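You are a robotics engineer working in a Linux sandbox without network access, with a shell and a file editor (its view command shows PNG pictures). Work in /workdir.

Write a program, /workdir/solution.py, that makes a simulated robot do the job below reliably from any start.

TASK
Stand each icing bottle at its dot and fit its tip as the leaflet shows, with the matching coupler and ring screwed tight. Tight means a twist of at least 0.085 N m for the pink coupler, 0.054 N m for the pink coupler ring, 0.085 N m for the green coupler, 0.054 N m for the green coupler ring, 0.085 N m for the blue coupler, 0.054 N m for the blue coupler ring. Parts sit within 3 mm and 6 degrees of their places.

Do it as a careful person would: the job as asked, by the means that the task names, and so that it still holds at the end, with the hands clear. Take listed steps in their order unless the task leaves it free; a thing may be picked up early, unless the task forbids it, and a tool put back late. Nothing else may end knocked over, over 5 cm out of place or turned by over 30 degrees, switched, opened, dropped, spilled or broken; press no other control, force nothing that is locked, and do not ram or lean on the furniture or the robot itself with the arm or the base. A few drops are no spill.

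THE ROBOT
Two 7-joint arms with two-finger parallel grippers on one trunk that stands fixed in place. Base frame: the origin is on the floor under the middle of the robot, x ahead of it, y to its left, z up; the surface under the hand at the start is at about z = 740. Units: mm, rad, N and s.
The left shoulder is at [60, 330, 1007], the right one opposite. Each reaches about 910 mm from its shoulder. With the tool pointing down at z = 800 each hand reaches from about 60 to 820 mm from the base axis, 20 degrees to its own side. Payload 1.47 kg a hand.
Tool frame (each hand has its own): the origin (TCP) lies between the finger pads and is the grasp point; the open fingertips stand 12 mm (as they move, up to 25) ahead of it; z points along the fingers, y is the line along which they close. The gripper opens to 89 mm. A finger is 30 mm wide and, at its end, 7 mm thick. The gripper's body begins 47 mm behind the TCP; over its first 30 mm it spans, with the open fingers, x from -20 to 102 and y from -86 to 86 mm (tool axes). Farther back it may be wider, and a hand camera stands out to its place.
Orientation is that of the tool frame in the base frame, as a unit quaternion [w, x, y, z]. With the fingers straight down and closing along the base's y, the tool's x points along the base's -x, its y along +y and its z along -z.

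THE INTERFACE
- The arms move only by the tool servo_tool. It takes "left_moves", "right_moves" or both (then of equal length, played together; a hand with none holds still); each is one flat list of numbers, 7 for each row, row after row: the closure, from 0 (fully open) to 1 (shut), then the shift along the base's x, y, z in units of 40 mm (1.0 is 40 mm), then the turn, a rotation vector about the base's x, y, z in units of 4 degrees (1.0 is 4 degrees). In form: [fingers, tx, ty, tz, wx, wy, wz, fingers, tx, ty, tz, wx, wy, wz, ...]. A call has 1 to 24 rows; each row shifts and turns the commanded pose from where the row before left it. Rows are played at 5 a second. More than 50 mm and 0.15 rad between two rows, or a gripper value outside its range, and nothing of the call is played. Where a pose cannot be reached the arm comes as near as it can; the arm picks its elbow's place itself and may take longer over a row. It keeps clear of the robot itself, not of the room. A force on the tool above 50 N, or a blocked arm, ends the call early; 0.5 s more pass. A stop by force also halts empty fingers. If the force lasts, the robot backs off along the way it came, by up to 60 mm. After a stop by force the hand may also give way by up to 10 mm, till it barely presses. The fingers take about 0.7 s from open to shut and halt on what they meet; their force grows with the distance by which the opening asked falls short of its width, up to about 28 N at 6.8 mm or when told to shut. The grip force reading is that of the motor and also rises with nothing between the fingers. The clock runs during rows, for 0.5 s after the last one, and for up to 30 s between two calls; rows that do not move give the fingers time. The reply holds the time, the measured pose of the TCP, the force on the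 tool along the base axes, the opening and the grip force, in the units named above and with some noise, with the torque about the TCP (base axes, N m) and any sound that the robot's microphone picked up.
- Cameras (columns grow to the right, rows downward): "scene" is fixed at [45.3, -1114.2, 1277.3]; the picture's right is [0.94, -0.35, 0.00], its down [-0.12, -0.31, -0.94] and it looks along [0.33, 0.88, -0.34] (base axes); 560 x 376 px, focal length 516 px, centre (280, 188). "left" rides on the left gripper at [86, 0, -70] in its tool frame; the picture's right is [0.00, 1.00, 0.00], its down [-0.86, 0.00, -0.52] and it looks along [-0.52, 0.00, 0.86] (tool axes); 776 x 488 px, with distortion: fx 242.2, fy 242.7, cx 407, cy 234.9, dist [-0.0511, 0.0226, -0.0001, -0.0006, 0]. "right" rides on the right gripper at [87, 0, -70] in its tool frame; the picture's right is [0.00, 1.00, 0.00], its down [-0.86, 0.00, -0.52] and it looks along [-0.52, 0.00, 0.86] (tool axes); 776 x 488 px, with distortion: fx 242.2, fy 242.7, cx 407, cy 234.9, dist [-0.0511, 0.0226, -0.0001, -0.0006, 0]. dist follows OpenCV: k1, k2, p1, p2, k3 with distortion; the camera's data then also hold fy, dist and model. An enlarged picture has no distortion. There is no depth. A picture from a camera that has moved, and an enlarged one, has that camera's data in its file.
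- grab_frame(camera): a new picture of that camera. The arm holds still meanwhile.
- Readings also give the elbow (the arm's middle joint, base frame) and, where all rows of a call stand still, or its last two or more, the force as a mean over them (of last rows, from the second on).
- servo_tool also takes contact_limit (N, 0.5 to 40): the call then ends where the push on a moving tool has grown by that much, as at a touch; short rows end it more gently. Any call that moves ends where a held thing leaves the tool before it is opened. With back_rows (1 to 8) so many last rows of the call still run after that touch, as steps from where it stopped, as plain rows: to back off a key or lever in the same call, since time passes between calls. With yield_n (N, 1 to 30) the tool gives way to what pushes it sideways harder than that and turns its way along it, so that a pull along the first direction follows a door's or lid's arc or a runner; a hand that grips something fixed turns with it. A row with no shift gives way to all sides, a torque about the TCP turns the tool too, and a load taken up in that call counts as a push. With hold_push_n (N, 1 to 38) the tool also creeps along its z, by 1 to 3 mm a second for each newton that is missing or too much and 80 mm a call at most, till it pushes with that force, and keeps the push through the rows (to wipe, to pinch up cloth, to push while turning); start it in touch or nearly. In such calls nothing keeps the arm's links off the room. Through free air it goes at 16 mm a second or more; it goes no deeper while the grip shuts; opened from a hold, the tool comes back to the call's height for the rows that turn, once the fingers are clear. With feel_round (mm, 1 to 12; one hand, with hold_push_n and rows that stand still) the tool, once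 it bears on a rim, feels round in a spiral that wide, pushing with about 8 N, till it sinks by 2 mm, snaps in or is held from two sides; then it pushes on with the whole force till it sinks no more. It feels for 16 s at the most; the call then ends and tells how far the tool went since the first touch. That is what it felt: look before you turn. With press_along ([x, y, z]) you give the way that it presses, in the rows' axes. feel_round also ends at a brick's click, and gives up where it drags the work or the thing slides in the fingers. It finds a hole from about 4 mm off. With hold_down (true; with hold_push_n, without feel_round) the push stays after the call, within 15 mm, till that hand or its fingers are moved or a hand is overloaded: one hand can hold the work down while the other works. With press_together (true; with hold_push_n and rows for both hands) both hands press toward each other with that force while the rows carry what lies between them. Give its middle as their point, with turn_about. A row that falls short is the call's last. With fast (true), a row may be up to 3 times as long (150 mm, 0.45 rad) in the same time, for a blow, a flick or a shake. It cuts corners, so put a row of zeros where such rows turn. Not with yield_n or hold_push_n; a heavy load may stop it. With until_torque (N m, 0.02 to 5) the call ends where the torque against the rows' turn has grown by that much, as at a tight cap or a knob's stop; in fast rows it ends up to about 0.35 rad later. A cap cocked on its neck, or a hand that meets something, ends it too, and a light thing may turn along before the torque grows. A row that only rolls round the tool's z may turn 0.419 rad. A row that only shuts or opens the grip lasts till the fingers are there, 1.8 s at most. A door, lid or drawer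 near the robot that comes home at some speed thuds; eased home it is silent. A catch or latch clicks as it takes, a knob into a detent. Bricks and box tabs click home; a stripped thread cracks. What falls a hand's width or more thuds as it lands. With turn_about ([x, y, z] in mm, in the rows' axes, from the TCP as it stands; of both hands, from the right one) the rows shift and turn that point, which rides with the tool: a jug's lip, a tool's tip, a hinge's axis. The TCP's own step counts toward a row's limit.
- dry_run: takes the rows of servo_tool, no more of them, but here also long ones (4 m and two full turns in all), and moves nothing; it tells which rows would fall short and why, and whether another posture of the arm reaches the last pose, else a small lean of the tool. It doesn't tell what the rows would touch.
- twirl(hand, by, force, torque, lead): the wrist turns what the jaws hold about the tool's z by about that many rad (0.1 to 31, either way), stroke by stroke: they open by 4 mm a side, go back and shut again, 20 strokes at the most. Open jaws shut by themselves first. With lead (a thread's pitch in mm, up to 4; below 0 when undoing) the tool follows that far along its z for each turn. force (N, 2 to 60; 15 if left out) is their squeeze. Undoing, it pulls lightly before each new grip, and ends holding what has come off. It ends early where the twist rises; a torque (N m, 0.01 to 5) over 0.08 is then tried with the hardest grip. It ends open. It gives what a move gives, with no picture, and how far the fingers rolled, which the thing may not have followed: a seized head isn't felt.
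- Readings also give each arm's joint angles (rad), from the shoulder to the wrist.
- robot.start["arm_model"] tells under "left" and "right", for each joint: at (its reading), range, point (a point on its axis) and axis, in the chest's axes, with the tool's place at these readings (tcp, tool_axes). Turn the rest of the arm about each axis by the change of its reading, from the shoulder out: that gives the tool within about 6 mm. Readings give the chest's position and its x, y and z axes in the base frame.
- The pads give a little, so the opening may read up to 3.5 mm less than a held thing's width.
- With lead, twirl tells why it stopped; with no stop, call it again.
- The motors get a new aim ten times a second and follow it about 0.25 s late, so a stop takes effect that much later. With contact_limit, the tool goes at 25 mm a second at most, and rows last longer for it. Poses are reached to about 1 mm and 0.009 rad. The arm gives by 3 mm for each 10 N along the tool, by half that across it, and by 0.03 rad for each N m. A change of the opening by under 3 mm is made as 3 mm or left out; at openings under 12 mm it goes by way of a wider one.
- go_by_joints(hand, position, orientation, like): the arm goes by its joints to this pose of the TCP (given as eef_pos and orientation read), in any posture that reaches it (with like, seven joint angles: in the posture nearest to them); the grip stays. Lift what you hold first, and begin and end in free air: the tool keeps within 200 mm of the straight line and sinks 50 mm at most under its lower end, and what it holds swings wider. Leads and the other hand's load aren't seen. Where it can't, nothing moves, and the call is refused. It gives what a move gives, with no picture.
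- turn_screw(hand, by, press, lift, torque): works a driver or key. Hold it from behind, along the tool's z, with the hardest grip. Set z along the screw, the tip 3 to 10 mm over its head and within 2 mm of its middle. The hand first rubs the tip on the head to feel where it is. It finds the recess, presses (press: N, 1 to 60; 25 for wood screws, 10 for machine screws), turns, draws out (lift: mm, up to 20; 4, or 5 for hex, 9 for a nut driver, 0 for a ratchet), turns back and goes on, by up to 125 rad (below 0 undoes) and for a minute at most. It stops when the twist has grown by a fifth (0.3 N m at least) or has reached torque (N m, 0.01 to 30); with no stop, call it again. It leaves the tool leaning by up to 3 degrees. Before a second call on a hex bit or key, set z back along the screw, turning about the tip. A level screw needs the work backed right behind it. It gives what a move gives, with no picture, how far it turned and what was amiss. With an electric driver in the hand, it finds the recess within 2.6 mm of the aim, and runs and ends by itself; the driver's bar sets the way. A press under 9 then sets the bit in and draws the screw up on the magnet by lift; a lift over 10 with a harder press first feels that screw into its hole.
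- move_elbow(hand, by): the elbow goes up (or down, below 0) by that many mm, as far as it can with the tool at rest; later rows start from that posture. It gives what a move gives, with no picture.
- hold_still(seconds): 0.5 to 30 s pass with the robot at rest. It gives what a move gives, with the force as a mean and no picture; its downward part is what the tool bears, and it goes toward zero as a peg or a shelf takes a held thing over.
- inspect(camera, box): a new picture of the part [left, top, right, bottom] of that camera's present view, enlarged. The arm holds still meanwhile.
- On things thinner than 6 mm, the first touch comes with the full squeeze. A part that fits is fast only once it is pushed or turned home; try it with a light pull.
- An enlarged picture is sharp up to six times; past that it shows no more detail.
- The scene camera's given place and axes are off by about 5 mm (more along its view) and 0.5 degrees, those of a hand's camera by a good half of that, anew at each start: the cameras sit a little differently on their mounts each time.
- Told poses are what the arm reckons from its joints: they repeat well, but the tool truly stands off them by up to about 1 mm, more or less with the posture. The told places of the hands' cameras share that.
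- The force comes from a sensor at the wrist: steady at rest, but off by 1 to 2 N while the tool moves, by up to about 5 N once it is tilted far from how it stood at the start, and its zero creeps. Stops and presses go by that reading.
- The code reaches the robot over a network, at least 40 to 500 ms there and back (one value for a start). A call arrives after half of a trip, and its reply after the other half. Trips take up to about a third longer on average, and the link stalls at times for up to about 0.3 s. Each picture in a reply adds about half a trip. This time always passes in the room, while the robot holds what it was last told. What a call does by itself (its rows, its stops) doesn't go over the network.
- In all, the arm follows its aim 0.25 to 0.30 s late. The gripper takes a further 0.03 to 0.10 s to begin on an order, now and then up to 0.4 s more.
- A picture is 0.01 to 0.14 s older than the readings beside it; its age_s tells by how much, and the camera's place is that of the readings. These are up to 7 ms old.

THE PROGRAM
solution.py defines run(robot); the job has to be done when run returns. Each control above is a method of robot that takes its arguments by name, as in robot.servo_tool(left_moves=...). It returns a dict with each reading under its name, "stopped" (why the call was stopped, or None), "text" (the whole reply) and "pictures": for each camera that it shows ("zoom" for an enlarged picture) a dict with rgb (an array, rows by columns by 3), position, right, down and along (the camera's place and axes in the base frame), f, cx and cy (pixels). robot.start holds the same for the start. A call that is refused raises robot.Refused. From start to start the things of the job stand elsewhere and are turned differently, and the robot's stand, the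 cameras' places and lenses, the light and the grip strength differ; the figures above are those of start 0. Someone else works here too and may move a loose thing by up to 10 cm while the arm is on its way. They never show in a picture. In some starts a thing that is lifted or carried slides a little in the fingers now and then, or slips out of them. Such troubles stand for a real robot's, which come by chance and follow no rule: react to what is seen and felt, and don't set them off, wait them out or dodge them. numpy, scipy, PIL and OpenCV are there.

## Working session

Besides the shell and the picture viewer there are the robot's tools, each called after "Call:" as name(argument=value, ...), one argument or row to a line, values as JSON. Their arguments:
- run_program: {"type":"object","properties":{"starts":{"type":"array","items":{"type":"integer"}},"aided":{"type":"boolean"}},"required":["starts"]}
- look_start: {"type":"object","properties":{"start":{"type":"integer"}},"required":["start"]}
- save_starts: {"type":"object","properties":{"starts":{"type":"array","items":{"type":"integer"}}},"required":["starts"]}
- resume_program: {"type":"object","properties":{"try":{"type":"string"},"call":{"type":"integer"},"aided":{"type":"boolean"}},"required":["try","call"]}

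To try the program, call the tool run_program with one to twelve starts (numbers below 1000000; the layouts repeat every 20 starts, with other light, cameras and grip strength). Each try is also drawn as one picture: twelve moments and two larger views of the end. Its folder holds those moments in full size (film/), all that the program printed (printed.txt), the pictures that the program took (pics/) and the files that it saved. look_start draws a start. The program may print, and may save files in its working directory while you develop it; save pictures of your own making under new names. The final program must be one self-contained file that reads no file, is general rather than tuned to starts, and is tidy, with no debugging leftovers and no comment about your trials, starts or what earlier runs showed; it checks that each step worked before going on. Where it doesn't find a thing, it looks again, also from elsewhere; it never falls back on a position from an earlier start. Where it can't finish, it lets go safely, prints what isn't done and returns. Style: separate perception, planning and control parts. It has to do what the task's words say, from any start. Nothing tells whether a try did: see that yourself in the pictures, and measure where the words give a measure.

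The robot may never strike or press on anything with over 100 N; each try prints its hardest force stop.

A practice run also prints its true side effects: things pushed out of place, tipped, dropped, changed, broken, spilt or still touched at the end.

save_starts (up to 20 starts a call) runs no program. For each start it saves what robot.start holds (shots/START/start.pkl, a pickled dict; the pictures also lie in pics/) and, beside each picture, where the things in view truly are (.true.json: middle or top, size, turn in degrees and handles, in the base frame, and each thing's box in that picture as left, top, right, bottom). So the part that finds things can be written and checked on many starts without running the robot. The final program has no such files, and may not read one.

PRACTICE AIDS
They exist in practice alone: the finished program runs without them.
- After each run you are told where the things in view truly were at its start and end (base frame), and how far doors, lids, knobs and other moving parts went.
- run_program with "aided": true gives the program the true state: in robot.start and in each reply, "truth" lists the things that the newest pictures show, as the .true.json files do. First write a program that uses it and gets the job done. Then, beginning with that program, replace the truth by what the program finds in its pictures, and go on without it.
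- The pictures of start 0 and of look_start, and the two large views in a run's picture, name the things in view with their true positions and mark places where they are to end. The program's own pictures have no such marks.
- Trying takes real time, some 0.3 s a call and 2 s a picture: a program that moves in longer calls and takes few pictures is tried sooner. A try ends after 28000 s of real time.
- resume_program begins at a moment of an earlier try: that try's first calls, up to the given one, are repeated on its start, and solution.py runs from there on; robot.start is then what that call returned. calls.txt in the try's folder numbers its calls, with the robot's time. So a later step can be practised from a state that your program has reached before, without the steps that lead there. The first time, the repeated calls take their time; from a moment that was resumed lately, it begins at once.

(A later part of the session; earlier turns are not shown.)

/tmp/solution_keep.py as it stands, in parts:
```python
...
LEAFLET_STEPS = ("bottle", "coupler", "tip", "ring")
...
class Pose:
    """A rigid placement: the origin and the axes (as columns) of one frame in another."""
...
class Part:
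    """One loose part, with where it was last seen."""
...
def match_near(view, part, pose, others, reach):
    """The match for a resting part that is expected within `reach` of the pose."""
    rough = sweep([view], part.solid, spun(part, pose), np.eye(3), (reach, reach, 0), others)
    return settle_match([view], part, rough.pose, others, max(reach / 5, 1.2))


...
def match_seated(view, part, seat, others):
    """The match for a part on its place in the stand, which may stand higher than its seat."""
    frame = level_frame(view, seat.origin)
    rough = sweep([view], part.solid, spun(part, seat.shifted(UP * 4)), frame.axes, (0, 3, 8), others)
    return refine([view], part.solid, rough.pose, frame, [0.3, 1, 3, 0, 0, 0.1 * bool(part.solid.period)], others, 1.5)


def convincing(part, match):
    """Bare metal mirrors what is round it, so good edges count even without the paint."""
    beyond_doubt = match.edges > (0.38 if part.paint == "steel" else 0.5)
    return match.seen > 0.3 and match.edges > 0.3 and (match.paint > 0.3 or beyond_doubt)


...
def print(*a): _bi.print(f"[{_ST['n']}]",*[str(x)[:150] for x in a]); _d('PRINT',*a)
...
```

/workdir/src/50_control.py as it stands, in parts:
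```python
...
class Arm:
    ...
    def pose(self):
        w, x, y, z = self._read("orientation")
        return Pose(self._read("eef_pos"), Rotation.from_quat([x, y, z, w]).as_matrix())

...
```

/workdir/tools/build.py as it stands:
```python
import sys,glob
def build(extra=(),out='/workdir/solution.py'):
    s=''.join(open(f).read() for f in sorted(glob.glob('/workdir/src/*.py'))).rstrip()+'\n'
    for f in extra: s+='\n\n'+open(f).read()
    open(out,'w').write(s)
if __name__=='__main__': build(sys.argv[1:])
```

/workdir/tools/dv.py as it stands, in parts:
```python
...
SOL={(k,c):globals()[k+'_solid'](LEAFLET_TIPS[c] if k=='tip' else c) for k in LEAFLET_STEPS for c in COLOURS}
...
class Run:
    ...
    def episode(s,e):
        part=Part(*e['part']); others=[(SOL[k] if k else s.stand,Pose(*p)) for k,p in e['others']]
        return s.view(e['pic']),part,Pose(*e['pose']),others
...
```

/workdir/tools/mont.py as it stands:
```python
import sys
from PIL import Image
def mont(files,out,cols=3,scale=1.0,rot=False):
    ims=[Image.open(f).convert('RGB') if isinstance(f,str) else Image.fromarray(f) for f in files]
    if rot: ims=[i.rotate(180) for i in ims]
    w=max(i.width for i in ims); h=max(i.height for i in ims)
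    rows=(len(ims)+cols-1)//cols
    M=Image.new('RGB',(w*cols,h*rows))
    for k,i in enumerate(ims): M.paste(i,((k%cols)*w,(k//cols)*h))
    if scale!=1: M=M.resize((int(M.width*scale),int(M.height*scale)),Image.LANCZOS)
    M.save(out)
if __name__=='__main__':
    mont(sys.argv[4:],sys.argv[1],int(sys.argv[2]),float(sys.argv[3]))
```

```bash
cd /workdir; for d in runs/030_*; do echo $d; grep -E "SKEW|EASE" $d/detail.txt | awk '/SKEW/{s=$NF;next}{print s,$4,$5,$6,$7,$8,$9,$10; s="-"}' | awk '$4!="True" || $5>2 || ($7>0.5||$7<-0.5)' | tr '\n' ';'; echo; done; grep -n -A42 "SKEW steel tip" runs/030_start535/detail.txt | cut -c1-200
```

```text
runs/030_start533
2.5 blue bottle False 4 35.5 36.0 0;1.5 blue coupler True 1 2.2 2.0 0;- copper tip False 3 19.6 16.0 1;- copper tip False 3 9.9 6.0 3;- copper tip False 3 9.9 7.0 2;
runs/030_start534
1.9 pink coupler True 1 0.8 1.0 1;2.2 copper tip False 3 15.8 16.0 1;1.3 pink ring True 3 0.1 0.0 0;1.1 green ring True 3 2.2 2.0 0;1.1 blue ring False 4 8.9 9.0 0;
runs/030_start535
2.2 pink bottle False 4 33.0 33.0 0;1.9 steel tip False 3 16.0 16.0 0;1.7 green ring True 2 2.0 2.0 0;1.5 blue ring True 3 0.2 0.0 0;
runs/030_start536
1.7 green bottle False 4 32.7 33.0 0;- green bottle False 4 3.2 0.0 0;- green bottle True 3 0.1 0.0 0;
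runs/030_start537
2.0 blue bottle True 3 -0.2 0.0 0;1.8 green coupler True 2 1.5 2.0 0;2.4 gold tip True 1 0.5 1.0 0;2.4 pink ring True 3 0.6 0.0 1;
runs/030_start542
2.2 gold tip False 3 14.6 13.0 9;2.6 copper tip False 3 13.8 12.0 12;- copper tip True 1 1.3 -1.0 11;1.0 pink ring False 4 9.8 10.0 1;1.3 blue ring True 2 1.6 2.0 1;
115:[270 556s] SKEW steel tip 1.9
116-[276 565s] touch [526.5, -21.7, 894.0] [-0.4, -0.7, 0.6]
117-[277 566s] touch [526.9, -21.6, 894.0] [-0.4, -0.6, 0.8]
118-[278 568s] EASE steel tip False 3 16.0 16.0 0
119-[280 569s] match_held steel tip pic 67 e0.60 p0.04 s0.53 moved [0.1 0.  0. ] [-0.   0.1  0. ] err [-0.4  0.4 -0.4] tilt 0
120-[280 569s] match_near blue coupler pic 67 e0.46 p0.88 s0.53 moved [-1.   0.5 -0.6] [0. 0. 0.] err [-1.2  0.2 -0.1] tilt 0
121-[284 576s] touch [524.6, -18.9, 884.2] [-0.2, -0.6, 0.6]
122-[284 576s] EASE steel tip True 1 0.1 0.0 1
123-[287 580s] match_seated steel tip pic 68 e0.74 p0.04 s0.63 moved [ 1.5  1.  -3.5] [ 0.  0. -0.] err [ 1.6  0.7 -3.4] tilt 0
124-[287 580s] PRINT steel tip: it stands too high
125-[291 585s] match_seated gold tip pic 70 e0.57 p0.89 s0.93 moved [-0.  -0.7 -0.9] [-0.   0.  -9.6] err [-0.1 -0.6 -0.9] tilt 0
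126-[292 585s] match_seated copper tip pic 71 e0.64 p0.48 s0.92 moved [ 0.  -0.7 -1.3] [ -0.    0.  -19.6] err [ 0.6 -0.6 -1.3] tilt 0
127-[293 585s] match_seated blue coupler pic 72 e0.62 p0.93 s0.68 moved [-0.2 -0.5 -1.5] [ 0. -0.  0.] err [ 0.1 -0.4 -1. ] tilt 0
128-[293 585s] check_stand gold tip copper tip blue coupler cpu 0.6
129-[294 585s] choose steel tip right [525.7 -15.4 884.7] h139 t0 o36 true=True -> [524.8 -14.8 881. ] h124 t0 home=True c14.0 cpu 0.4
130-[297 589s] match_near steel tip pic 74 e0.51 p0.18 s0.65 moved [ 1.4 -0.5 -0. ] [0. 0. 0.] err [ 0.7 -0.4 -3.8] tilt 0
131-[298 589s] choose steel tip right [524.2 -14.8 884.7] h139 t0 o36 true=True -> [524.8 -14.8 881. ] h124 t0 home=True c13.8 cpu 0.4
132-[305 600s] match_gripped steel tip pic 75 e0.36 p0.10 s0.47 moved [ 2.2 -0.3 -0. ] [-0.  0. -0.] err [ 3.5  0.1 -2.8] tilt 1
133-[305 600s] PRINT steel tip: it does not look right between the fingers
134-[310 605s] match_seated gold tip pic 77 e0.55 p0.89 s0.93 moved [ 0.  -0.7 -1.2] [  0.    0.  -10.3] err [-0.  -0.6 -1.2] tilt 0
135-[311 605s] match_seated copper tip pic 78 e0.64 p0.50 s0.91 moved [-0.  -0.6 -1.4] [   0.3    0.3 -175.1] err [ 0.6 -0.5 -1.4] tilt 0
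136-[312 605s] match_seated blue coupler pic 79 e0.62 p0.99 s0.64 moved [-0.2 -0.4 -1.7] [ 0.  0. -0.] err [ 0.1 -0.3 -1.2] tilt 0
137-[312 605s] check_stand gold tip copper tip blue coupler cpu 0.6
138-[313 605s] choose steel tip right [524.2 -14.8 884.7] h139 t0 o36 true=True -> [524.8 -14.8 881. ] h124 t0 home=True c14.0 cpu 0.4
139-[316 609s] match_near steel tip pic 81 e0.52 p0.17 s0.65 moved [ 0.2 -0.1 -0. ] [0. 0. 0.] err [ 1.5  0.3 -3.8] tilt 0
140-[317 609s] choose steel tip right [524.  -14.8 884.7] h139 t0 o36 true=True -> [524.8 -14.8 881. ] h124 t0 home=True c13.8 cpu 0.4
141-[323 618s] match_gripped steel tip pic 82 e0.34 p0.14 s0.48 moved [ 2.  -0.5  0. ] [-0. -0.  0.] err [ 3.6 -0.2 -3.8] tilt 0
142-[323 618s] PRINT steel tip: it does not look right between the fingers
143-[328 623s] match_seated gold tip pic 84 e0.55 p0.90 s0.93 moved [ 0.1 -0.5 -1.1] [  0.    0.  -10.4] err [ 0.  -0.4 -1.1] tilt 0
144-[329 623s] match_seated copper tip pic 85 e0.63 p0.50 s0.91 moved [-0.  -0.5 -1.1] [   0.1    0.6 -167.9] err [ 0.6 -0.3 -1.1] tilt 0
145-[330 623s] match_seated blue coupler pic 86 e0.64 p0.98 s0.64 moved [-0.2 -0.4 -1.3] [0. 0. 0.] err [ 0.  -0.3 -0.8] tilt 0
146-[330 623s] check_stand gold tip copper tip blue coupler cpu 0.5
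147-[331 623s] choose steel tip right [524.  -14.8 884.7] h139 t0 o36 true=True -> [524.8 -14.8 881. ] h124 t0 home=True c14.0 cpu 0.4
148-[334 627s] match_near steel tip pic 88 e0.53 p0.17 s0.62 moved [ 0.1 -0.4 -0. ] [0. 0. 0.] err [ 1.7 -0.2 -3.8] tilt 0
149-[335 627s] choose steel tip right [523.6 -15.1 884.7] h139 t0 o36 true=True -> [524.8 -14.8 881. ] h124 t0 home=True c13.8 cpu 0.4
150-[343 639s] match_gripped steel tip pic 89 e0.35 p0.06 s0.51 moved [ 0.6 -0.6 -0. ] [-0.  0. -0.] err [ 1.5 -0.1 -3.8] tilt 1
151-[343 639s] PRINT steel tip: it does not look right between the fingers
152-[348 644s] match_seated gold tip pic 91 e0.56 p0.89 s0.93 moved [-0.1 -0.8 -0.9] [-0.   0.  -9.4] err [-0.2 -0.6 -0.9] tilt 0
153-[349 644s] match_seated copper tip pic 92 e0.63 p0.49 s0.92 moved [ 0.1 -0.8 -1.3] [ -0.    0.1 -19.5] err [ 0.6 -0.6 -1.3] tilt 0
154-[350 644s] match_seated blue coupler pic 93 e0.63 p0.96 s0.66 moved [-0.2 -0.5 -1.5] [-0.  0. -0.] err [ 0.1 -0.4 -1. ] tilt 0
155-[350 644s] check_stand gold tip copper tip blue coupler cpu 0.6
156-[351 644s] choose steel tip right [523.6 -15.1 884.7] h139 t0 o36 true=True -> [524.8 -14.8 881. ] h124 t0 home=True c14.0 cpu 0.4
157-[354 648s] match_near steel tip pic 95 e0.52 p0.17 s0.62 moved [ 0.  -0.3 -0. ] [0. 0. 0.] err [ 1.7 -0.5 -3.8] tilt 0
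```

```bash
cd /workdir; grep -A40 "SKEW copper tip" runs/030_start533/detail.txt | cut -c1-190; cat src/32_fit.py
```

```text
[228 521s] SKEW copper tip 1.3
[234 531s] touch [423.8, 56.3, 880.9] [0.1, 0.5, 0.4]
[234 531s] EASE copper tip True 1 -0.0 0.0 0
[237 534s] match_seated copper tip pic 52 e0.52 p0.73 s0.92 moved [-0.7  0.4 -3.9] [   0.4   -0.5 -157.8] err [ 2.  -0.2 -3.9] tilt 0
[237 534s] PRINT copper tip: it stands too high
[241 539s] match_seated gold tip pic 54 e0.61 p0.86 s0.93 moved [-0.1  1.1 -1.5] [  0.   -0.2 -38.7] err [ 0.7 -0.5 -1.5] tilt 0
[242 539s] match_seated green coupler pic 55 e0.49 p0.85 s0.61 moved [-0.3  1.6 -4.2] [ 0. -0. -0.] err [ 1.2 -0.3 -3.7] tilt 0
[243 539s] match_seated blue coupler pic 56 e0.55 p0.99 s0.87 moved [-0.3  1.8 -2. ] [ 0. -0. -0.] err [ 0.5  1.  -1.5] tilt 0
[243 539s] check_stand gold tip green coupler blue coupler cpu 0.5
[244 539s] choose copper tip right [425.9  56.8 884.9] h2 t0 o36 true=True -> [426.4  57.3 881. ] h17 t0 home=True c13.3 cpu 0.5
[247 544s] match_near copper tip pic 58 e0.52 p0.62 s0.91 moved [-0.2  0.3 -0. ] [  0.   -0.  -29.8] err [ 1.7 -0.5 -3.9] tilt 0
[248 544s] choose copper tip right [425.7  56.5 884.9] h2 t0 o36 true=True -> [426.4  57.3 881. ] h17 t0 home=True c12.9 cpu 0.5
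[256 557s] match_gripped copper tip pic 59 e0.42 p0.51 s0.91 moved [ 0.9 -0.5  0. ] [ 0. -0. -7.] err [ 2.6  0.  -3.9] tilt 1
[258 560s] match_held copper tip pic 60 e0.37 p0.56 s0.91 moved [0. 0. 0.] [-0. -0.  0.] err [ 1.8  0.  -2.8] tilt 1
[258 560s] match_near green coupler pic 60 e0.63 p0.88 s0.87 moved [-2.6 -0.5  0. ] [0. 0. 0.] err [-0.2 -0.2  0.5] tilt 0
[264 569s] touch [423.3, 58.0, 894.9] [0.0, 0.3, 0.2]
[265 570s] touch [423.4, 57.5, 894.8] [0.1, 0.5, 0.1]
[266 572s] EASE copper tip False 3 19.6 16.0 1
[268 573s] match_held copper tip pic 61 e0.40 p0.55 s0.91 moved [ 0. -0.  0.] [ 0.  0. -0.] err [ 2.7 -0.1 -3.8] tilt 1
[268 573s] match_near green coupler pic 61 e0.68 p0.90 s0.88 moved [-2.5 -0.4 -0. ] [0. 0. 0.] err [-0.  -0.   0.5] tilt 0
[274 582s] touch [423.6, 57.4, 892.4] [0.1, 0.2, 0.2]
[275 585s] touch [424.3, 57.9, 885.2] [0.4, 0.2, 0.3]
[276 586s] EASE copper tip False 3 9.9 6.0 3
[278 588s] match_held copper tip pic 62 e0.40 p0.52 s0.93 moved [-0.1  0.  -0. ] [-0. -0.  0.] err [ 3.1 -0.6 -3.3] tilt 3
[278 588s] match_near green coupler pic 62 e0.68 p0.89 s0.88 moved [-2.4 -0.7 -0. ] [0. 0. 0.] err [-0.  -0.3  0.5] tilt 0
[282 595s] touch [424.2, 57.9, 885.3] [0.4, 0.2, 0.2]
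[283 597s] touch [424.4, 58.1, 885.0] [0.4, 0.2, 0.3]
[284 598s] EASE copper tip False 3 9.9 7.0 2
[285 600s] PRINT copper tip: it will not go in
[287 605s] touch [424.8, 57.5, 884.7] [0.2, 0.2, 0.3]
[292 610s] match_seated gold tip pic 64 e0.61 p0.84 s0.93 moved [-0.1  1.2 -1.3] [  0.1  -0.1 -38.8] err [ 0.7 -0.5 -1.3] tilt 0
[293 610s] match_seated green coupler pic 65 e0.37 p0.64 s0.88 moved [-0.4  1.4 -4.3] [ 0. -0. -0.] err [ 1.1 -0.5 -3.8] tilt 0
[294 610s] match_seated copper tip pic 66 e0.57 p0.55 s0.90 moved [-0.3  1.9 -3.1] [   0.5   -0.6 -169.8] err [ 1.2 -0.1 -3.1] tilt 0
[295 610s] match_seated blue coupler pic 67 e0.56 p0.99 s0.87 moved [-0.3  1.7 -1.7] [-0.  0.  0.] err [ 0.4  0.9 -1.2] tilt 0
[298 615s] match_seated copper tip pic 69 e0.43 p0.60 s0.92 moved [-0.1  0.5 -5.7] [  0.1  -0.2 -59.4] err [ 2.4  0.2 -5.7] tilt 0
[301 620s] match_seated copper tip pic 71 e0.63 p0.68 s0.90 moved [ 0.1  2.7 -0.9] [  -0.2   -0.1 -133.2] err [-0.2  0.3 -0.9] tilt 0
[301 620s] check_stand gold tip copper tip blue coupler cpu 1.4
[302 620s] match_seated copper tip pic 72 e0.63 p0.68 s0.90 moved [ 0.1  2.7 -0.7] [  -0.2   -0.1 -131.4] err [-0.3  0.3 -0.7] tilt 0
[302 620s] advance copper tip done=True cpu 0.2
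[303 620s] choose steel tip right [ 646.1 -131.8  768. ] h-86 t0 o36 true=True -> [479.1 124.1 881. ] h-88 t0 home=True c15.4 cpu 0.3
[306 625s] match_near steel tip pic 74 e0.61 p1.00 s0.65 moved [ 0.6 -0.7  0. ] [0. 0. 0.] err [-0.7  0.2  0. ] tilt 0

@dataclass
class Match:
    """A body laid over pictures, with the shares of its edges and of its paint that they bear out."""
    pose: Pose
    edges: float = 0.0
    paint: float = 0.0
    seen: float = 0.0

    @property
    def score(self):
        return self.edges + self.paint


def edge_probes(view, body, pose, others):
    """The body's visible edge points with their normals and lengths in the picture."""
    middles, spans = body.edges(pose.inward(view.pose.origin))
    middles, spans = pose.outward(middles), spans @ pose.axes.T
    shown = view.shows(middles, [(body, pose), *others])
    middles, spans = middles[shown], spans[shown]
    along = view.project(middles + spans / 2) - view.project(middles - spans / 2)
    lengths = np.linalg.norm(along, axis=1) + 1e-9
    return middles, along[:, ::-1] * [1, -1] / lengths[:, None], lengths


def edge_strength(tensors, normals):
    x, y = normals[..., 0], normals[..., 1]
    return tensors[..., 0] * x * x + 2 * tensors[..., 1] * x * y + tensors[..., 2] * y * y


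def blur_for(pixels):
    return 0.8 * 2 ** int(np.clip(round(math.log2(pixels / 0.8)), 0, 3))


def best_shift(views, body, pose, shifts, coarseness, others):
    """Try the body at each shift from the pose and return the best match."""
    edges, paint, length, area, seen = np.zeros(len(shifts)), np.zeros(len(shifts)), 1e-9, 1e-9, 0.0
    for view in views:
        points, paints = body.faces(pose.inward(view.pose.origin), pose.axes[2])
        points = pose.outward(points)
        shown = view.shows(points, [(body, pose), *others])
        if shown.mean() < 0.15:
            continue
        scale = view.pixels_per_mm(pose.origin)
        for name in set(paints[shown]):
            paint += scale * view.sample(view.paint(name), points[shown & (paints == name)] + shifts[:, None]).sum(1)
        area += scale * shown.sum()
        seen += shown.mean()
        points, normals, lengths = edge_probes(view, body, pose, others)
        if len(points):
            tensors = view.sample(view.contrast(blur_for(coarseness * scale)), points + shifts[:, None])
            edges += edge_strength(tensors, normals) @ lengths
            length += lengths.sum()
    best = int(np.argmax(edges / length + paint / area))
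    return Match(pose.shifted(shifts[best]), edges[best] / length, paint[best] / area, seen)


def sweep(views, body, poses, axes, reach, others=()):
    """The best match among the poses, each shifted by up to `reach` along the given axes."""
    step = max(reach) / (6 if np.count_nonzero(reach) > 1 else 14)
    spans = [np.arange(-round(r / step), round(r / step) + 1) * step for r in reach]
    shifts = np.array(list(itertools.product(*spans))) @ axes.T
    return max((best_shift(views, body, pose, shifts, 0.6 * step, others) for pose in poses), key=lambda m: m.score)


def edge_gaps(view, points, normals, reach):
    """How far (pixels, along the normals) the nearest clear edges lie from the points, and their strength."""
    blur = blur_for(reach / 4)
    steps = np.linspace(-reach - 2 * blur, reach + 2 * blur, 33)
    pixels = view.project(points)[:, None] + normals[:, None] * steps[:, None]
    tensors = cv2.remap(view.contrast(blur), pixels.astype(np.float32), None, cv2.INTER_CUBIC)
    strength = edge_strength(tensors, normals[:, None])
    before, here, after = strength[:, :-2], strength[:, 1:-1], strength[:, 2:]
    peaks = np.where((here > before) & (here >= after), here, 0) * np.exp(-(steps[1:-1] / (reach + blur)) ** 2)
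    best = (np.arange(len(points)), np.argmax(peaks, axis=1))
    between = (after - before)[best] / np.maximum(2 * (2 * here - before - after)[best], 1e-6)
    return steps[1:-1][best[1]] + np.clip(between, -0.5, 0.5) * (steps[1] - steps[0]), peaks[best]


def refine(views, body, pose, frame, spread, others=(), reach=2.0):
    """Pull the body's edges onto those of the pictures.

    The body moves along and about the axes of `frame`; `spread` says for each of these six
    motions how far it may be expected to go.
    """
    spread, motion, start = np.array(spread, float), np.zeros(6), pose
    for window in reach * np.array([1, 0.8, 0.6, 0.4, 0.3, 0.2]):
        normal, pull = np.eye(6), -motion
        for view in views:
            points, normals, lengths = edge_probes(view, body, pose, others)
            if len(points) < 5:
                continue
            scale = view.pixels_per_mm(pose.origin)
            tolerance = max(window * scale, 1.2)
            gaps, strength = edge_gaps(view, points, normals, tolerance)
            ways = np.concatenate([np.broadcast_to(frame.axes.T[:, None], (3, len(points), 3)),
                                   np.cross(frame.axes.T[:, None], points - frame.origin)])
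            slopes = np.sum((view.project(points + ways * 1e-3) - view.project(points)) * normals, -1).T * 1e3 * spread
            weights = strength / (1 + (2 * gaps / tolerance) ** 2) * lengths / (6 * scale * (0.3 + 0.1 * scale) ** 2)
            normal += slopes.T @ (slopes * weights[:, None])
            pull = pull + slopes.T @ (gaps * weights)
        motion = motion + np.linalg.solve(normal, pull)
        pose = frame @ Pose(motion[:3] * spread[:3], rotation(motion[3:] * spread[3:])) @ frame.inverse() @ start
    return best_shift(views, body, pose, np.zeros((1, 3)), 0.3, others)
```

```bash
cd /workdir; cat src/34_search.py; cat tools/dv.py; cat dev/eps.py
```

```text
TABLE_LOW, TABLE_HIGH = (130.0, -780.0), (1030.0, 780.0)


def paint_shares(views, paint, grid):
    """For each point of the grid, the share of the views of it that show the paint there."""
    total, weight = 0, 0.05
    for view in views:
        rays = view.pose.origin - grid
        steepness = np.maximum(rays[..., 2] / np.linalg.norm(rays, axis=2), 0) ** 2
        total = total + steepness * view.sample(view.paint(paint), grid)
        weight = weight + steepness * view.sample(view.clear(), grid)
    return total / weight


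def peaks_of(response, floor):
    cells = np.argwhere((response == cv2.dilate(response, np.ones((9, 9)))) & (response > floor))
    return sorted(map(tuple, cells), key=lambda cell: -response[cell])


def sightings(views, paint, heights, size, centre, radius):
    """The places near `centre`, best first, where the views show a patch of this paint and size."""
    low, high = np.maximum(centre[:2] - radius - 40, TABLE_LOW), np.minimum(centre[:2] + radius + 40, TABLE_HIGH)
    if np.any(high - low < 30):
        return []
    grids = [level_grid(low, high, 3.0, TABLE + height) for height in heights]
    share = np.mean([paint_shares(views, paint, grid) for grid in grids], axis=0)
    core, around = (cv2.GaussianBlur(share, (0, 0), size / 3.0 * k) for k in (0.7, 2.0))
    places = [grids[0][cell][:2] for cell in peaks_of(core - 0.8 * around, 0.01)]
    return [place for place in places if flat_distance(place, centre) < radius]


def find_stand(views):
    """The stand's body and pose, from three dots of different colours in a row; None if it is not seen."""
    dots = {colour: sightings(views, colour, [StandBody.TOP], 7, np.zeros(2), 1000)[:6] for colour in COLOURS}
    found = []
    for colours in itertools.permutations(COLOURS):
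        for first, middle, last in itertools.product(*(dots[colour] for colour in colours)):
            in_row = flat_distance(first + last, 2 * middle) < 14
            if in_row and abs(flat_distance(first, last) - 2 * StandBody.PITCH) < 10:
                body = StandBody(colours)
                row = Pose.upright([*(first + middle + last) / 3, TABLE], bearing(last - first))
                pose = row @ Pose([0, -StandBody.DOT_Y, 0])
                match = refine(views, body, pose, pose, [4, 4, 0, 0, 0, 0.04], reach=4)
                if match.edges > 0.35 and match.paint > 0.6:
                    found.append((match.score, body, match.pose))
    return max(found, key=lambda entry: entry[0])[1:] if found else None


def match_resting(views, part, place, others, fallen):
    """The best match for a part that stands near `place`, or, if it may have `fallen`, lies there."""
    families = [[part.resting(place, yaw) for yaw in part.solid.spins(15)]]
    for lean in part.solid.lying if fallen else ():
        yaws = np.radians(np.arange(0, 360, 15)) if lean < 3 else [0.0]
        families.append([part.resting(place, yaw, lean) for yaw in yaws])
    reach = 8 + part.solid.height / 8
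    views = sorted((view for view in views if view.shows(place[None] + UP * 10, ())[0]),
                   key=lambda view: np.linalg.norm(view.pose.origin - place))[:4]
    matches = []
    for poses in families:
        rough = sweep(views, part.solid, poses, np.eye(3), (reach, reach, 0), others)
        matches.append(settle_match(views, part, rough.pose, others, reach / 5))
    return max(matches, key=lambda match: match.score)


def settle_match(views, part, pose, others, reach):
    """Refine the pose of a part that rests on a level surface."""
    turns = part.solid.period > 0 or 0.5 < pose.lean < 2.6
    pivot = Pose(pose.outward(UP * part.solid.height / 2))
    return refine(views, part.solid, pose, pivot, [4, 4, 0, 0, 0, 0.15 * turns], others, reach)


def spun(part, pose):
    """The pose, and for a tip with teeth also those that differ from it only by their position."""
    return [pose] if part.solid.square else [pose @ Pose.upright((0, 0, 0), spin) for spin in part.solid.spins(10)]


def match_near(view, part, pose, others, reach):
    """The match for a resting part that is expected within `reach` of the pose."""
    rough = sweep([view], part.solid, spun(part, pose), np.eye(3), (reach, reach, 0), others)
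    return settle_match([view], part, rough.pose, others, max(reach / 5, 1.2))


def match_any_way_up(view, part, place, others):
    """The match, in a close view, for a part that may have fallen. A ring's ends differ only in their bore."""
    pose = match_resting([view], part, place, others, fallen=True).pose
    over = pose @ Pose(UP * part.solid.height, rotation([math.pi, 0, 0]))
    return max((match_near(view, part, pose, others, 3) for pose in ((pose, over) if part.step == "ring" else (pose,))),
               key=lambda match: match.edges)


def level_frame(view, origin):
    """A frame with z up and y along the line on which the fingers close."""
    return Pose.upright(origin, bearing(view.hand.axes[:, 1]) - math.pi / 2)


def match_gripped(view, part, pose, others):
    """The match for a resting part on which the fingers have closed, bringing it to their middle."""
    across = view.hand.axes[:, 1]
    frame = level_frame(view, pose.outward(UP * part.grip))
    pose = pose.shifted(across * ((view.hand.origin - frame.origin) @ across))
    rough = sweep([view], part.solid, spun(part, pose), frame.axes, (5, 0, 0), others)
    turns = part.solid.period > 0 or 0.5 < pose.lean < 2.6
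    return refine([view], part.solid, rough.pose, frame, [3, 0.1, 0, 0, 0, 0.1 * turns], others, 1.2)


def match_held(view, part, pose, others):
    """The match for a part that may have slid up or down, or swung, between the fingers."""
    pinch = level_frame(view, view.hand.outward([0, 0, fingertip_reach(part.kind.width) - 8]))
    stayed = refine([view], part.solid, pose, pinch, [0.2, 0.1, 0.2, 0, 0.005, 0], others, 1.2)
    rough = sweep([view], part.solid, [pose], pinch.axes, (0, 0, 10), others)
    slid = refine([view], part.solid, rough.pose, pinch, [0.2, 0.1, 3, 0, 0.02, 0], others, 1.5)
    match = slid if slid.edges > stayed.edges + 0.1 else stayed
    if match.edges < 0.42:
        swings = [pinch @ Pose(axes=rotation([0, angle, 0])) @ pinch.inverse() @ pose for angle in np.arange(-6, 7) * 0.05]
        rough = sweep([view], part.solid, swings, pinch.axes, (0, 0, 10), others)
        swung = refine([view], part.solid, rough.pose, pinch, [0.5, 0.1, 3, 0, 0.05, 0], others, 1.5)
        match = swung if swung.edges > match.edges + 0.1 else match
    return match


def match_seated(view, part, seat, others):
    """The match for a part on its place in the stand, which may stand higher than its seat."""
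    frame = level_frame(view, seat.origin)
    rough = sweep([view], part.solid, spun(part, seat.shifted(UP * 4)), frame.axes, (0, 3, 8), others)
    return refine([view], part.solid, rough.pose, frame, [0.3, 1, 3, 0, 0, 0.1 * bool(part.solid.period)], others, 1.5)


def convincing(part, match):
    """Bare metal mirrors what is round it, so good edges count even without the paint."""
    beyond_doubt = match.edges > (0.38 if part.paint == "steel" else 0.5)
    return match.seen > 0.3 and match.edges > 0.3 and (match.paint > 0.3 or beyond_doubt)


def find_part(views, part, scene, centre, radius, fallen=False, ruled_out=()):
    """What looks like the loose part within `radius` of `centre`, as matches with the best first."""
    others = scene.things(without=part)
    heights = {"bottle": (15, 40), "coupler": (8, 20), "ring": (8,), "tip": (5, 15)}[part.step]
    places = sightings(views, part.paint, (1,) if part.paint == "steel" else heights, part.solid.radius, centre, radius)
    places = [place for place in places
              if not scene.taken(place, part) and all(flat_distance(place, other) > 25 for other in ruled_out)]
    matches = [match_resting(views, part, scene.surface_at(place), others, fallen)
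               for place in places[:6 if part.paint == "steel" else 3]]
    matches = [match for match in matches if convincing(part, match)
               and not scene.taken(match.pose.outward(UP * part.solid.height / 2), part)]
    return sorted(matches, key=lambda match: -match.score)
import sys,pickle,glob,time,re
sys.path[:0]=['/workdir/tools','/workdir/dev']
from build import build
build(out='/workdir/dev/sol.py')
from sol import *
from mont import mont
np.set_printoptions(suppress=True,precision=2,linewidth=170)
def tool_pose(r,side):
    w,x,y,z=r[side+'_orientation']; return Pose(r[side+'_eef_pos'],Rotation.from_quat([x,y,z,w]).as_matrix())
def overlay(view,things,boxes=False,gain=1.3,others=()):
    im=np.ascontiguousarray(np.clip(view.rgb*gain,0,255).astype('u1'))
    for body,pose in things:
        p,n,l=edge_probes(view,body,pose,others)
        for q,nn,ll in zip(view.project(p),n,l):
            t=np.array([nn[1],-nn[0]])*ll*.25
            cv2.line(im,tuple(((q-t)*16).astype(int)),tuple(((q+t)*16).astype(int)),(255,255,0),1,cv2.LINE_AA,4)
    if boxes:
        c=view.clear(); im[cv2.morphologyEx(c,cv2.MORPH_GRADIENT,np.ones((2,2)))>0]=(0,255,255)
    return im
TN={'gold':'gold star tip','copper':'copper leaf tip','steel':'steel round tip'}
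def tname(kind,colour):
    return {'bottle':f'{colour} icing bottle','coupler':f'{colour} coupler','ring':f'{colour} coupler ring','tip':TN[LEAFLET_TIPS[colour]]}[kind]
SOL={(k,c):globals()[k+'_solid'](LEAFLET_TIPS[c] if k=='tip' else c) for k in LEAFLET_STEPS for c in COLOURS}
def tpose(t): return Pose.upright([*t['centre'][:2],t['foot_top_z'][0]],math.radians(t['yaw']))
def survey_logs(): return sorted(glob.glob('/workdir/runs/01[1-4]_start3*/log.pkl'),key=lambda f:f.split('start')[1])
def load_survey(f,cal=True):
    S,L=pickle.load(open(f,'rb')); T={}
    for t in S['truth']: T[t['name']]=t
    for e in L:
        for t in e['reply']['truth']: T[t['name']]=t
    cams={s:Camera(S['pictures'][s],tool_pose(S,s)) for s in ('left','right')}
    V={s:[View(e['pic'],cams[s],e['reply'][s+'_eef_pos'],88.9) for e in L if e['side']==s] for s in cams}
    import os; cf=f.replace('log.pkl','cal2.pkl')
    for s in cams: level_colours(cams[s],V[s])
    if cal:
        if os.path.exists(cf):
            for s,(o,a) in pickle.load(open(cf,'rb')).items(): cams[s].correction=Pose(o,a)
        else:
            for s in cams: assert calibrate(cams[s],V[s])
            pickle.dump({s:(c.correction.origin,c.correction.axes) for s,c in cams.items()},open(cf,'wb'))
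    return S,cams,V,T
class Run:
    def __init__(s,d):
        import os
        s.d=d; L=pickle.load(open(d+'/log.pkl','rb')); s.__dict__.update(L); S=s.start
        s.cam={h:Camera(S['pictures'][h],tool_pose(S,h)) for h in ('left','right')}
        for h,(c,cast) in s.cams.items(): s.cam[h].correction=Pose(*c); s.cam[h].cast=cast
        files=sorted((f for f in glob.glob(d+'/pics/*.png')),key=lambda f:int(os.path.basename(f).split('_')[0]))
        s.files=files; s.pics={}; last=S; n=0
        for name,k,e in s.log:
            if isinstance(e,str): continue
            n+=1
            if 'left_eef_pos' in e: last=e
            for c,p in e['pictures'].items(): s.pics[p['index']]=(k['camera'],p,last,n,e.get('truth'))
        s.files=files[len(files)-len(s.pics):]
        s.stand=StandBody(s.colours) if s.colours else None
    def recalibrate(s):
        for h,c in s.cam.items():
            c.correction=Pose(); calibrate(c,[s.view(i) for i in range(12) if s.pics[i][0]==h])
    def view(s,i):
        h,p,r,n,t=s.pics[i]; p=dict(p,rgb=cv2.imread(s.files[i])[...,::-1].copy())
        return View(p,s.cam[h],r[h+'_eef_pos'],r[h+'_width'])
    def truth(s,i): return {t['name']:t for t in s.pics[i][4] or []}
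    def episode(s,e):
        part=Part(*e['part']); others=[(SOL[k] if k else s.stand,Pose(*p)) for k,p in e['others']]
        return s.view(e['pic']),part,Pose(*e['pose']),others
def scene_of(R,e):
    sc=Scene(); sc.stand=R.stand
    for k,p in e['others']:
        if k is None: sc.stand_pose=Pose(*p)
        else: next(q for q in sc.parts if (q.step,q.colour)==k).pose=Pose(*p)
    return sc,next(q for q in sc.parts if (q.step,q.colour)==e['part'])
import sys; sys.path.insert(0,'/workdir/tools')
from dv import *
from collections import defaultdict
G=defaultdict(list)
for d in sorted(sum((glob.glob(a) for a in sys.argv[1:]),[])):
    R=Run(d)
    for e in R.episodes:
        h,p,r,n,_=R.pics[e['pic']]
        if p['f']<250: continue
        part=Part(*e['part']); mid=Pose(*e['result']).outward(UP*part.solid.height/2)
        err=tool_pose(r,h).axes.T@(mid-e['truth']['centre']) if e['truth'] else np.full(3,np.nan)
        mode=e['f'][6:]+('-base' if e['f']=='match_near' and e['args'][0]==4 else '')
        if not np.linalg.norm(err)>15: G[mode,part.step if part.step!='tip' else part.paint].append([*e['score'],*err])
for k in sorted(G):
    a=np.array(G[k]); print(f'{k[0]:10}{k[1]:8}{len(a):3} e',np.percentile(a[:,0],[0,10,50]),'p',np.percentile(a[:,1],[0,10,50]),'s',a[:,2].min().round(2),'err',np.nanmean(a[:,3:],0).round(1),np.nanstd(a[:,3:],0).round(1),np.nanmax(np.abs(a[:,3:]),0).round(1))
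```

```bash
cd /workdir; cat src/30_views.py; cat src/10_geometry.py
```

```text
# ======================================================================================
# Perception: pictures, camera calibration and the fitting of models to pictures
# ======================================================================================

WOOD_CHROMA = np.array([0.24, 0.44], np.float32)


def ramp(value, low, high):
    return np.clip((value - low) / (high - low), 0, 1)


PAINTS = {  # how much a pixel looks like each paint, from log(R/G), log(G/B) and brightness
    "pink": lambda a, b, light: ramp(a, 0.3, 0.45) * ramp(a - b, 0.25, 0.5),
    "green": lambda a, b, light: ramp(-a, 0.0, 0.2) * ramp(b, 0.25, 0.45),
    "blue": lambda a, b, light: ramp(-a - b, 0.05, 0.3) * ramp(-b, -0.15, 0.0) * ramp(-a, -0.05, 0.05),
    "gold": lambda a, b, light: ramp(b, 0.66, 0.9) * ramp(a, 0.15, 0.28) * ramp(0.2 * b - a, -0.36, -0.28),
    "copper": lambda a, b, light: ramp(a - 0.2 * b, 0.29, 0.38) * ramp(b - a, -0.15, 0.0),
    "white": lambda a, b, light: ramp(-np.abs(b - 0.05), -0.3, -0.2) * ramp(-np.abs(a - 0.05), -0.25, -0.15),
    "wood": lambda a, b, light: ramp(-np.abs(a - 0.27), -0.25, -0.2) * ramp(b, 0.2, 0.26) * ramp(light, 3.6, 3.8),
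}


def camera_pose(picture):
    u, _, vt = np.linalg.svd(np.column_stack([picture["right"], picture["down"], picture["along"]]))
    return Pose(picture["position"], u @ vt)


class Camera:
    """A hand camera: its told mount, the correction to that mount, and its colour cast."""

    def __init__(self, picture, hand):
        self.mount = hand.inverse() @ camera_pose(picture)
        self.correction = Pose()
        self.cast = np.zeros(2, np.float32)
        self.size = np.array(picture["rgb"].shape[1::-1])
        self.focal = np.array([picture["f"], picture["fy"]])
        self.centre = np.array([picture["cx"], picture["cy"]]) - 0.5
        self.distortion = np.array(picture["dist"], float)
        self.matrix = np.array([[self.focal[0], 0, self.centre[0]], [0, self.focal[1], self.centre[1]], [0, 0, 1]])
        self.straighten = cv2.initUndistortRectifyMap(self.matrix, self.distortion, None, self.matrix,
                                                      tuple(self.size), cv2.CV_32FC1)

    def box_around(self, hand, points):
        """The part of the picture, taken from this pose of the hand, that holds the points."""
        local = (hand @ self.mount @ self.correction).inward(points)
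        local[:, 2] = np.maximum(local[:, 2], 20)
        pixels = cv2.projectPoints(local, np.zeros(3), np.zeros(3), self.matrix, self.distortion)[0][:, 0]
        half = self.size / 2 * np.clip(np.max(np.ptp(pixels, axis=0) / self.size), 1 / 5, 0.98)
        middle = np.clip((pixels.min(0) + pixels.max(0)) / 2, half + 1, self.size - half - 1)
        return [int(v) for v in (*(middle - half), *(middle + half))]


class View:
    """One picture of a hand camera, as a pinhole picture with a known pose."""

    def __init__(self, picture, camera, tcp, width):
        self.camera = camera
        self.hand = Pose(tcp, camera_pose(picture).axes @ camera.mount.axes.T)
        self.told = self.hand @ camera.mount
        self.focal = np.array([picture["f"], picture.get("fy", picture["f"])])
        self.centre = np.array([picture["cx"], picture["cy"]]) - 0.5
        self.rgb = picture["rgb"]
        if "dist" in picture:
            self.rgb = cv2.remap(self.rgb, *camera.straighten, cv2.INTER_CUBIC, borderMode=cv2.BORDER_REPLICATE)
        self.size = np.array(self.rgb.shape[1::-1])
        self._fingers = hand_boxes(width)[:10]
        self._cache = {}

    @property
    def pose(self):
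        return self.told @ self.camera.correction

    def project(self, points):
        local = self.pose.inward(points)
        return local[..., :2] / np.maximum(local[..., 2:], 1e-3) * self.focal + self.centre

    def rays(self, pixels):
        flat = (pixels - self.centre) / self.focal
        return np.concatenate([flat, np.ones_like(flat[..., :1])], -1)

    def pixels_per_mm(self, point):
        return self.focal[0] / max(self.pose.inward(point)[2], 20)

    def sample(self, image, points):
        pixels = np.clip(self.project(points), -10, 5000).astype(np.float32)
        return cv2.remap(image, pixels, None, cv2.INTER_LINEAR)

    def behind_hand(self, points):
        eye = self.hand.inward(self.pose.origin)
        rays = (self.hand.inward(points) - eye)[:, None, None]
        crossings = (self._fingers - eye) / np.where(np.abs(rays) < 1e-6, 1e-6, rays)
        enter, leave = crossings.min(2).max(2), crossings.max(2).min(2)
        return ((enter < np.minimum(leave, 1)) & (leave > 0)).any(1)

    def shows(self, points, things):
        """Which points are in the picture and hidden neither by the hand nor by the things."""
        pixels = self.project(points)
        shown = np.all((pixels > 3) & (pixels < self.size - 4), axis=1) & ~self.behind_hand(points)
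        for body, pose in things:
            if shown.any():
                shown[shown] = ~body.hides(pose.inward(points[shown]), pose.inward(self.pose.origin))
        return shown

    def _cached(self, key, make):
        if key not in self._cache:
            self._cache[key] = make()
        return self._cache[key]

    def clear(self):
        """A mask of the pixels that the hand does not cover."""
        def make():
            pixels = np.stack(np.meshgrid(*(np.arange(3, n, 6.0) for n in self.size)), -1)
            covered = self.behind_hand(self.pose.outward(self.rays(pixels).reshape(-1, 3) * 500))
            covered = cv2.dilate(covered.reshape(pixels.shape[:2]).astype(np.float32), np.ones((3, 3)))
            return 1 - cv2.resize(covered, tuple(self.size), interpolation=cv2.INTER_NEAREST)
        return self._cached("clear", make)

    def channels(self, blur):
        """Log(R/G), log(G/B) and log brightness, smoothed by `blur` pixels."""
        red, green, blue = cv2.split(np.log(cv2.GaussianBlur(self.rgb.astype(np.float32), (0, 0), blur) + 6))
        return red - green - self.camera.cast[0], green - blue - self.camera.cast[1], (red + green + blue) / 3

    def paint(self, name):
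        """How much each pixel looks like the paint, from 0 to 1."""
        def make():
            return self._steel() if name == "steel" else PAINTS[name](*self.channels(0.8))
        return self._cached(name, lambda: make() * self.clear())

    def _steel(self):
        """Steel mirrors the table; only its level faces show, as narrow patches greyer than the wood."""
        scale = self.focal[0] / (self.pose.origin[2] - TABLE)
        a, b, _ = self.channels(max(0.7, 0.4 * scale))
        around = cv2.morphologyEx(b, cv2.MORPH_CLOSE, np.ones((2 * round(7 * scale) + 1,) * 2))
        neutral = cv2.erode(ramp(-np.abs(a - 0.17), -0.3, -0.2), np.ones((5, 5)))
        return ramp(around - b, 0.06, 0.2) * ramp(around, 0.25, 0.35) * ramp(-around, -0.9, -0.75) * neutral

    def contrast(self, blur):
        """The products (xx, xy, yy) of the gradients, scaled so that any clear edge peaks near 1."""
        def make():
            tensor = 0
            for channel, weight in zip(self.channels(blur), (1.5, 1.0, 0.7)):
                dx, dy = (cv2.Scharr(channel, -1, *order, scale=weight * blur / 12.8) for order in ((1, 0), (0, 1)))
                tensor = tensor + cv2.merge([dx * dx, dx * dy, dy * dy])
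            strongest = cv2.dilate(tensor[..., 0] + tensor[..., 2], np.ones((2 * round(blur * 1.2) + 1,) * 2))
            return tensor / (strongest + 0.08 ** 2)[..., None]
        return self._cached(blur, make)


def level_colours(camera, views):
    """Set the camera's colour cast so that the table top has its usual colour."""
    camera.cast = np.zeros(2, np.float32)
    chroma = []
    for view in views:
        a, b, light = (channel[::4, ::4] for channel in view.channels(1.0))
        wooden = (a > 0.05) & (a < 0.6) & (b > 0.24) & (b < 1) & (light > 4) & (view.clear()[::4, ::4] > 0)
        chroma.append(np.column_stack([a[wooden], b[wooden]]))
    camera.cast = (np.median(np.concatenate(chroma), axis=0) - WOOD_CHROMA).astype(np.float32)


def level_grid(low, high, spacing, z):
    x, y = np.meshgrid(np.arange(low[0], high[0], spacing), np.arange(low[1], high[1], spacing), indexing="ij")
    return np.dstack([x, y, np.full(x.shape, z)])


def grain_matches(views, reach):
    """Patches of the table's grain found in two views: the views, both rays and a weight matrix."""
    middle = np.mean([view.pose.origin for view in views], axis=0)
    grid = level_grid(middle - 420, middle + 420, 1.0, TABLE)
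    half, margin, tops = 22, 60, []
    for view in views:
        grain = view.sample(view.channels(0.6)[2], grid)
        steep = np.linalg.norm(grid - view.pose.origin, axis=2) < 1.7 * (view.pose.origin[2] - TABLE)
        usable = ((view.sample(view.paint("wood"), grid) > 0.3) & steep).astype(np.uint8)
        tops.append((cv2.GaussianBlur(grain, (0, 0), 1.0) - cv2.GaussianBlur(grain, (0, 0), 5),
                     cv2.erode(cv2.medianBlur(usable, 5), np.ones((57, 57)), borderValue=0)))
    matches = []
    for (i, (first, first_usable)), (j, (second, second_usable)) in itertools.combinations(enumerate(tops), 2):
        cells = np.argwhere((first_usable & second_usable)[margin:-margin:30, margin:-margin:30]) * 30 + margin
        for x, y in cells:
            wide = half + reach
            scores = cv2.matchTemplate(second[x - wide:x + wide + 1, y - wide:y + wide + 1],
                                       first[x - half:x + half + 1, y - half:y + half + 1], cv2.TM_CCOEFF_NORMED)
            _, best, _, (v, u) = cv2.minMaxLoc(scores)
            if best < 0.6 or min(u, v) == 0 or max(u, v) == 2 * reach:
                continue
            s = scores[u - 1:u + 2, v - 1:v + 2].astype(float)
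            twist = (s[2, 0] + s[0, 2] - s[2, 2] - s[0, 0]) / 4
            curve = np.array([[2 * s[1, 1] - s[0, 1] - s[2, 1], twist], [twist, 2 * s[1, 1] - s[1, 0] - s[1, 2]]])
            if np.linalg.eigvalsh(curve)[0] < 1e-3:
                continue
            shift = np.linalg.solve(curve, [(s[2, 1] - s[0, 1]) / 2, (s[1, 2] - s[1, 0]) / 2]) + [u - reach, v - reach]
            matches.append((i, j, views[i].rays(views[i].project(grid[x, y])),
                            views[j].rays(views[j].project(grid[x, y] + [*shift, 0])),
                            np.linalg.cholesky(curve / (1.02 - best)).T))
    return matches


def calibrate(camera, views):
    """Correct the camera's mount so that all views agree on the grain of the table top."""
    told_axes = np.array([view.told.axes for view in views])
    told_origins = np.array([view.told.origin for view in views])
    scale = np.concatenate([[5] * 3, [0.01] * 3, np.tile([0.15] * 3 + [0.0006] * 3, len(views))])
    unknowns = np.zeros(len(scale))

    def misfit(values, first, second, first_rays, second_rays, weights):
        mount, play = (values * scale)[:6], (values * scale)[6:].reshape(-1, 6)
        axes = Rotation.from_rotvec(play[:, 3:]).as_matrix() @ told_axes @ rotation(mount[3:])
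        origins = told_origins + told_axes @ mount[:3] + play[:, :3]

        def on_table(index, rays):
            rays = np.einsum("nij,nj->ni", axes[index], rays)
            return origins[index, :2] + rays[:, :2] * (TABLE - origins[index, 2:]) / rays[:, 2:]

        gaps = np.einsum("nij,nj->ni", weights, on_table(first, first_rays) - on_table(second, second_rays)) / 0.15
        return np.concatenate([0.5 * (np.sign(gaps) * np.sqrt(np.log1p(gaps ** 2))).ravel(), values])

    for reach in (16, 4):
        matches = grain_matches(views, reach)
        if len(matches) < 20:
            return False
        columns = [np.array(column) for column in zip(*matches)]
        unknowns = least_squares(misfit, unknowns, args=columns, max_nfev=40).x
        camera.correction = Pose(unknowns[:3] * scale[:3], rotation(unknowns[3:6] * scale[3:6]))
    return True


# ======================================================================================
# Geometry
# ======================================================================================

def rotation(vector):
    return cv2.Rodrigues(np.asarray(vector, float))[0]


def rotation_vector(matrix):
    return Rotation.from_matrix(matrix).as_rotvec()


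def unit(vectors):
    return vectors / (np.linalg.norm(vectors, axis=-1, keepdims=True) + 1e-9)


def wrapped(angle, period=2 * math.pi):
    return (angle + period / 2) % period - period / 2


def bearing(vector):
    return math.atan2(vector[1], vector[0])


def flat_distance(a, b):
    return math.hypot(a[0] - b[0], a[1] - b[1])


def margin_round(points, margin):
    """The points with a margin on all four sides."""
    return np.concatenate([points + [x, y, 0] for x in (-margin, margin) for y in (-margin, margin)])


class Pose:
    """A rigid placement: the origin and the axes (as columns) of one frame in another."""

    def __init__(self, origin=(0, 0, 0), axes=np.eye(3)):
        self.origin = np.array(origin, float)
        self.axes = np.array(axes, float)

    @classmethod
    def upright(cls, origin, yaw=0.0):
        return cls(origin, rotation([0, 0, yaw]))

    def __matmul__(self, other):
        return Pose(self.outward(other.origin), self.axes @ other.axes)

    def inverse(self):
        return Pose(-self.origin @ self.axes, self.axes.T)

    def outward(self, points):
        return np.asarray(points, float) @ self.axes.T + self.origin

    def inward(self, points):
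        return (np.asarray(points, float) - self.origin) @ self.axes

    def shifted(self, by):
        return Pose(self.origin + by, self.axes)

    @property
    def yaw(self):
        return bearing(self.axes[:, 0])

    @property
    def lean(self):
        return math.acos(np.clip(self.axes[2, 2], -1, 1))


@dataclass(frozen=True)
class Stance:
    """A pose of a hand whose fingers close along a level line.

    `heading` is the direction of the camera's side of the hand. It is not wrapped, so it also
    says which way the wrist has rolled. `tilt` leans the fingers toward the heading.
    """
    point: np.ndarray
    heading: float
    tilt: float = 0.0

    @property
    def pose(self):
        axes = rotation([0, 0, self.heading]) @ rotation([0, -self.tilt, 0])
        return Pose(self.point, axes * [1, -1, -1])

    @property
    def height(self):
        return self.point[2]

    def shifted(self, by):
        return replace(self, point=self.point + by)

    def at_height(self, z):
        return replace(self, point=np.array([self.point[0], self.point[1], z]))

    def steps_to(self, goal, shift, turn):
        """Evenly spaced stances up to and including the goal."""
        way, roll, lean = goal.point - self.point, goal.heading - self.heading, goal.tilt - self.tilt
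        count = max(1, math.ceil(max(np.linalg.norm(way) / shift, math.hypot(roll, lean) / turn)))
        return [Stance(self.point + way * share, self.heading + roll * share, self.tilt + lean * share)
                for share in np.arange(1, count + 1) / count]
```

```bash
cd /workdir; cat > dev/t33.py <<'E'
import sys; sys.path.insert(0,'/workdir/tools')
from dv import *
from collections import defaultdict
G=defaultdict(list)
for d in sorted(sum((glob.glob(a) for a in sys.argv[1:]),[])):
    R=Run(d); axis={}; fresh=None
    for e in R.episodes:
        if e['f']=='match_near' and e['args'][0]==4: axis[e['part'][1]]=e['result'][0][:2]
        if e['f']=='match_held': fresh=e['part']; continue
        if e['f']!='match_seated' or not e['truth'] or e['part']!=fresh: continue
        fresh=None
        view,part,seat,others=R.episode(e); tz=e['truth']['foot_top_z'][0]
        if abs(tz-seat.origin[2])>2: continue
        row=[e['result'][0][2]-tz]
        if part.step!='bottle':
            s2=Pose([*axis[part.colour],seat.origin[2]],seat.axes)
            row.append(match_seated(view,part,s2,others).pose.origin[2]-tz)
            k=(LEAFLET_STEPS[LEAFLET_STEPS.index(part.step)-1],part.colour); base=Part(*k)
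            bp=Pose(*dict((a,b) for a,b in e['others'] if a)[k]); oth=[(b,p) for b,p in others if b is not SOL[k]]+[(part.solid,seat)]
            m=match_near(view,base,bp,oth,4); s3=Pose([*m.pose.origin[:2],seat.origin[2]],seat.axes)
            row.append(match_seated(view,part,s3,others).pose.origin[2]-tz if convincing(base,m) else np.nan)
        else: row+=[np.nan]*2
        G[part.step if part.step!='tip' else part.paint].append(row)
        if np.nanmax(np.abs(row))>2.2: print(d[-12:],e['pic'],part.name,np.array(row))
for k,a in G.items():
    a=np.array(a); print(k,len(a),'mean',np.nanmean(a,0),'sd',np.nanstd(a,0),'max',np.nanmax(a,0),'min',np.nanmin(a,0),'nan',np.isnan(a).sum(0))
E
time python dev/t33.py "runs/030*" "runs/026*" 2>&1 | grep -v -i warn | tail -40
```

```text
  a=np.array(a); print(k,len(a),'mean',np.nanmean(a,0),'sd',np.nanstd(a,0),'max',np.nanmax(a,0),'min',np.nanmin(a,0),'nan',np.isnan(a).sum(0))
  var = nanvar(a, axis=axis, dtype=dtype, out=out, ddof=ddof,
  a=np.array(a); print(k,len(a),'mean',np.nanmean(a,0),'sd',np.nanstd(a,0),'max',np.nanmax(a,0),'min',np.nanmin(a,0),'nan',np.isnan(a).sum(0))
026_start523 62 pink ring [-0.1  -0.54 -4.21]
026_start529 61 pink ring [ 1.59  1.57 -4.46]
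026_start531 70 copper tip [-2.85 -0.8   0.24]
026_start531 85 steel tip [-2.28 -0.23  0.49]
026_start531 95 pink ring [-0.75  0.58 -2.93]
030_start533 47 gold tip [2.53 0.55 0.31]
030_start533 52 copper tip [3.91 0.23 0.05]
030_start533 66 copper tip [ 3.09  0.23 -0.49]
030_start535 68 steel tip [3.78 2.44 2.51]
bottle 55 mean [-0.16   nan   nan] sd [0.34  nan  nan] max [0.79  nan  nan] min [-0.82   nan   nan] nan [ 0 55 55]
coupler 52 mean [0.37 0.45 0.19] sd [0.5  0.55 0.32] max [1.56 1.76 0.88] min [-1.29 -0.84 -0.55] nan [0 0 1]
gold 18 mean [0.72 0.44 0.39] sd [0.87 0.37 0.33] max [2.53 1.15 0.94] min [-1.65 -0.1  -0.2 ] nan [0 0 0]
copper 19 mean [ 0.41  0.01 -0.23] sd [1.62 0.49 0.66] max [3.91 0.74 1.09] min [-2.85 -0.84 -1.49] nan [0 0 0]
steel 19 mean [0.33 0.23 0.21] sd [1.14 0.6  0.73] max [3.78 2.44 2.51] min [-2.28 -0.29 -1.28] nan [0 0 0]
ring 51 mean [ 0.7   0.62 -0.18] sd [0.52 0.48 1.24] max [1.83 1.57 0.94] min [-0.75 -0.54 -4.46] nan [ 0  0 15]
real	0m40.557s
user	0m39.683s
sys	0m0.567s
```

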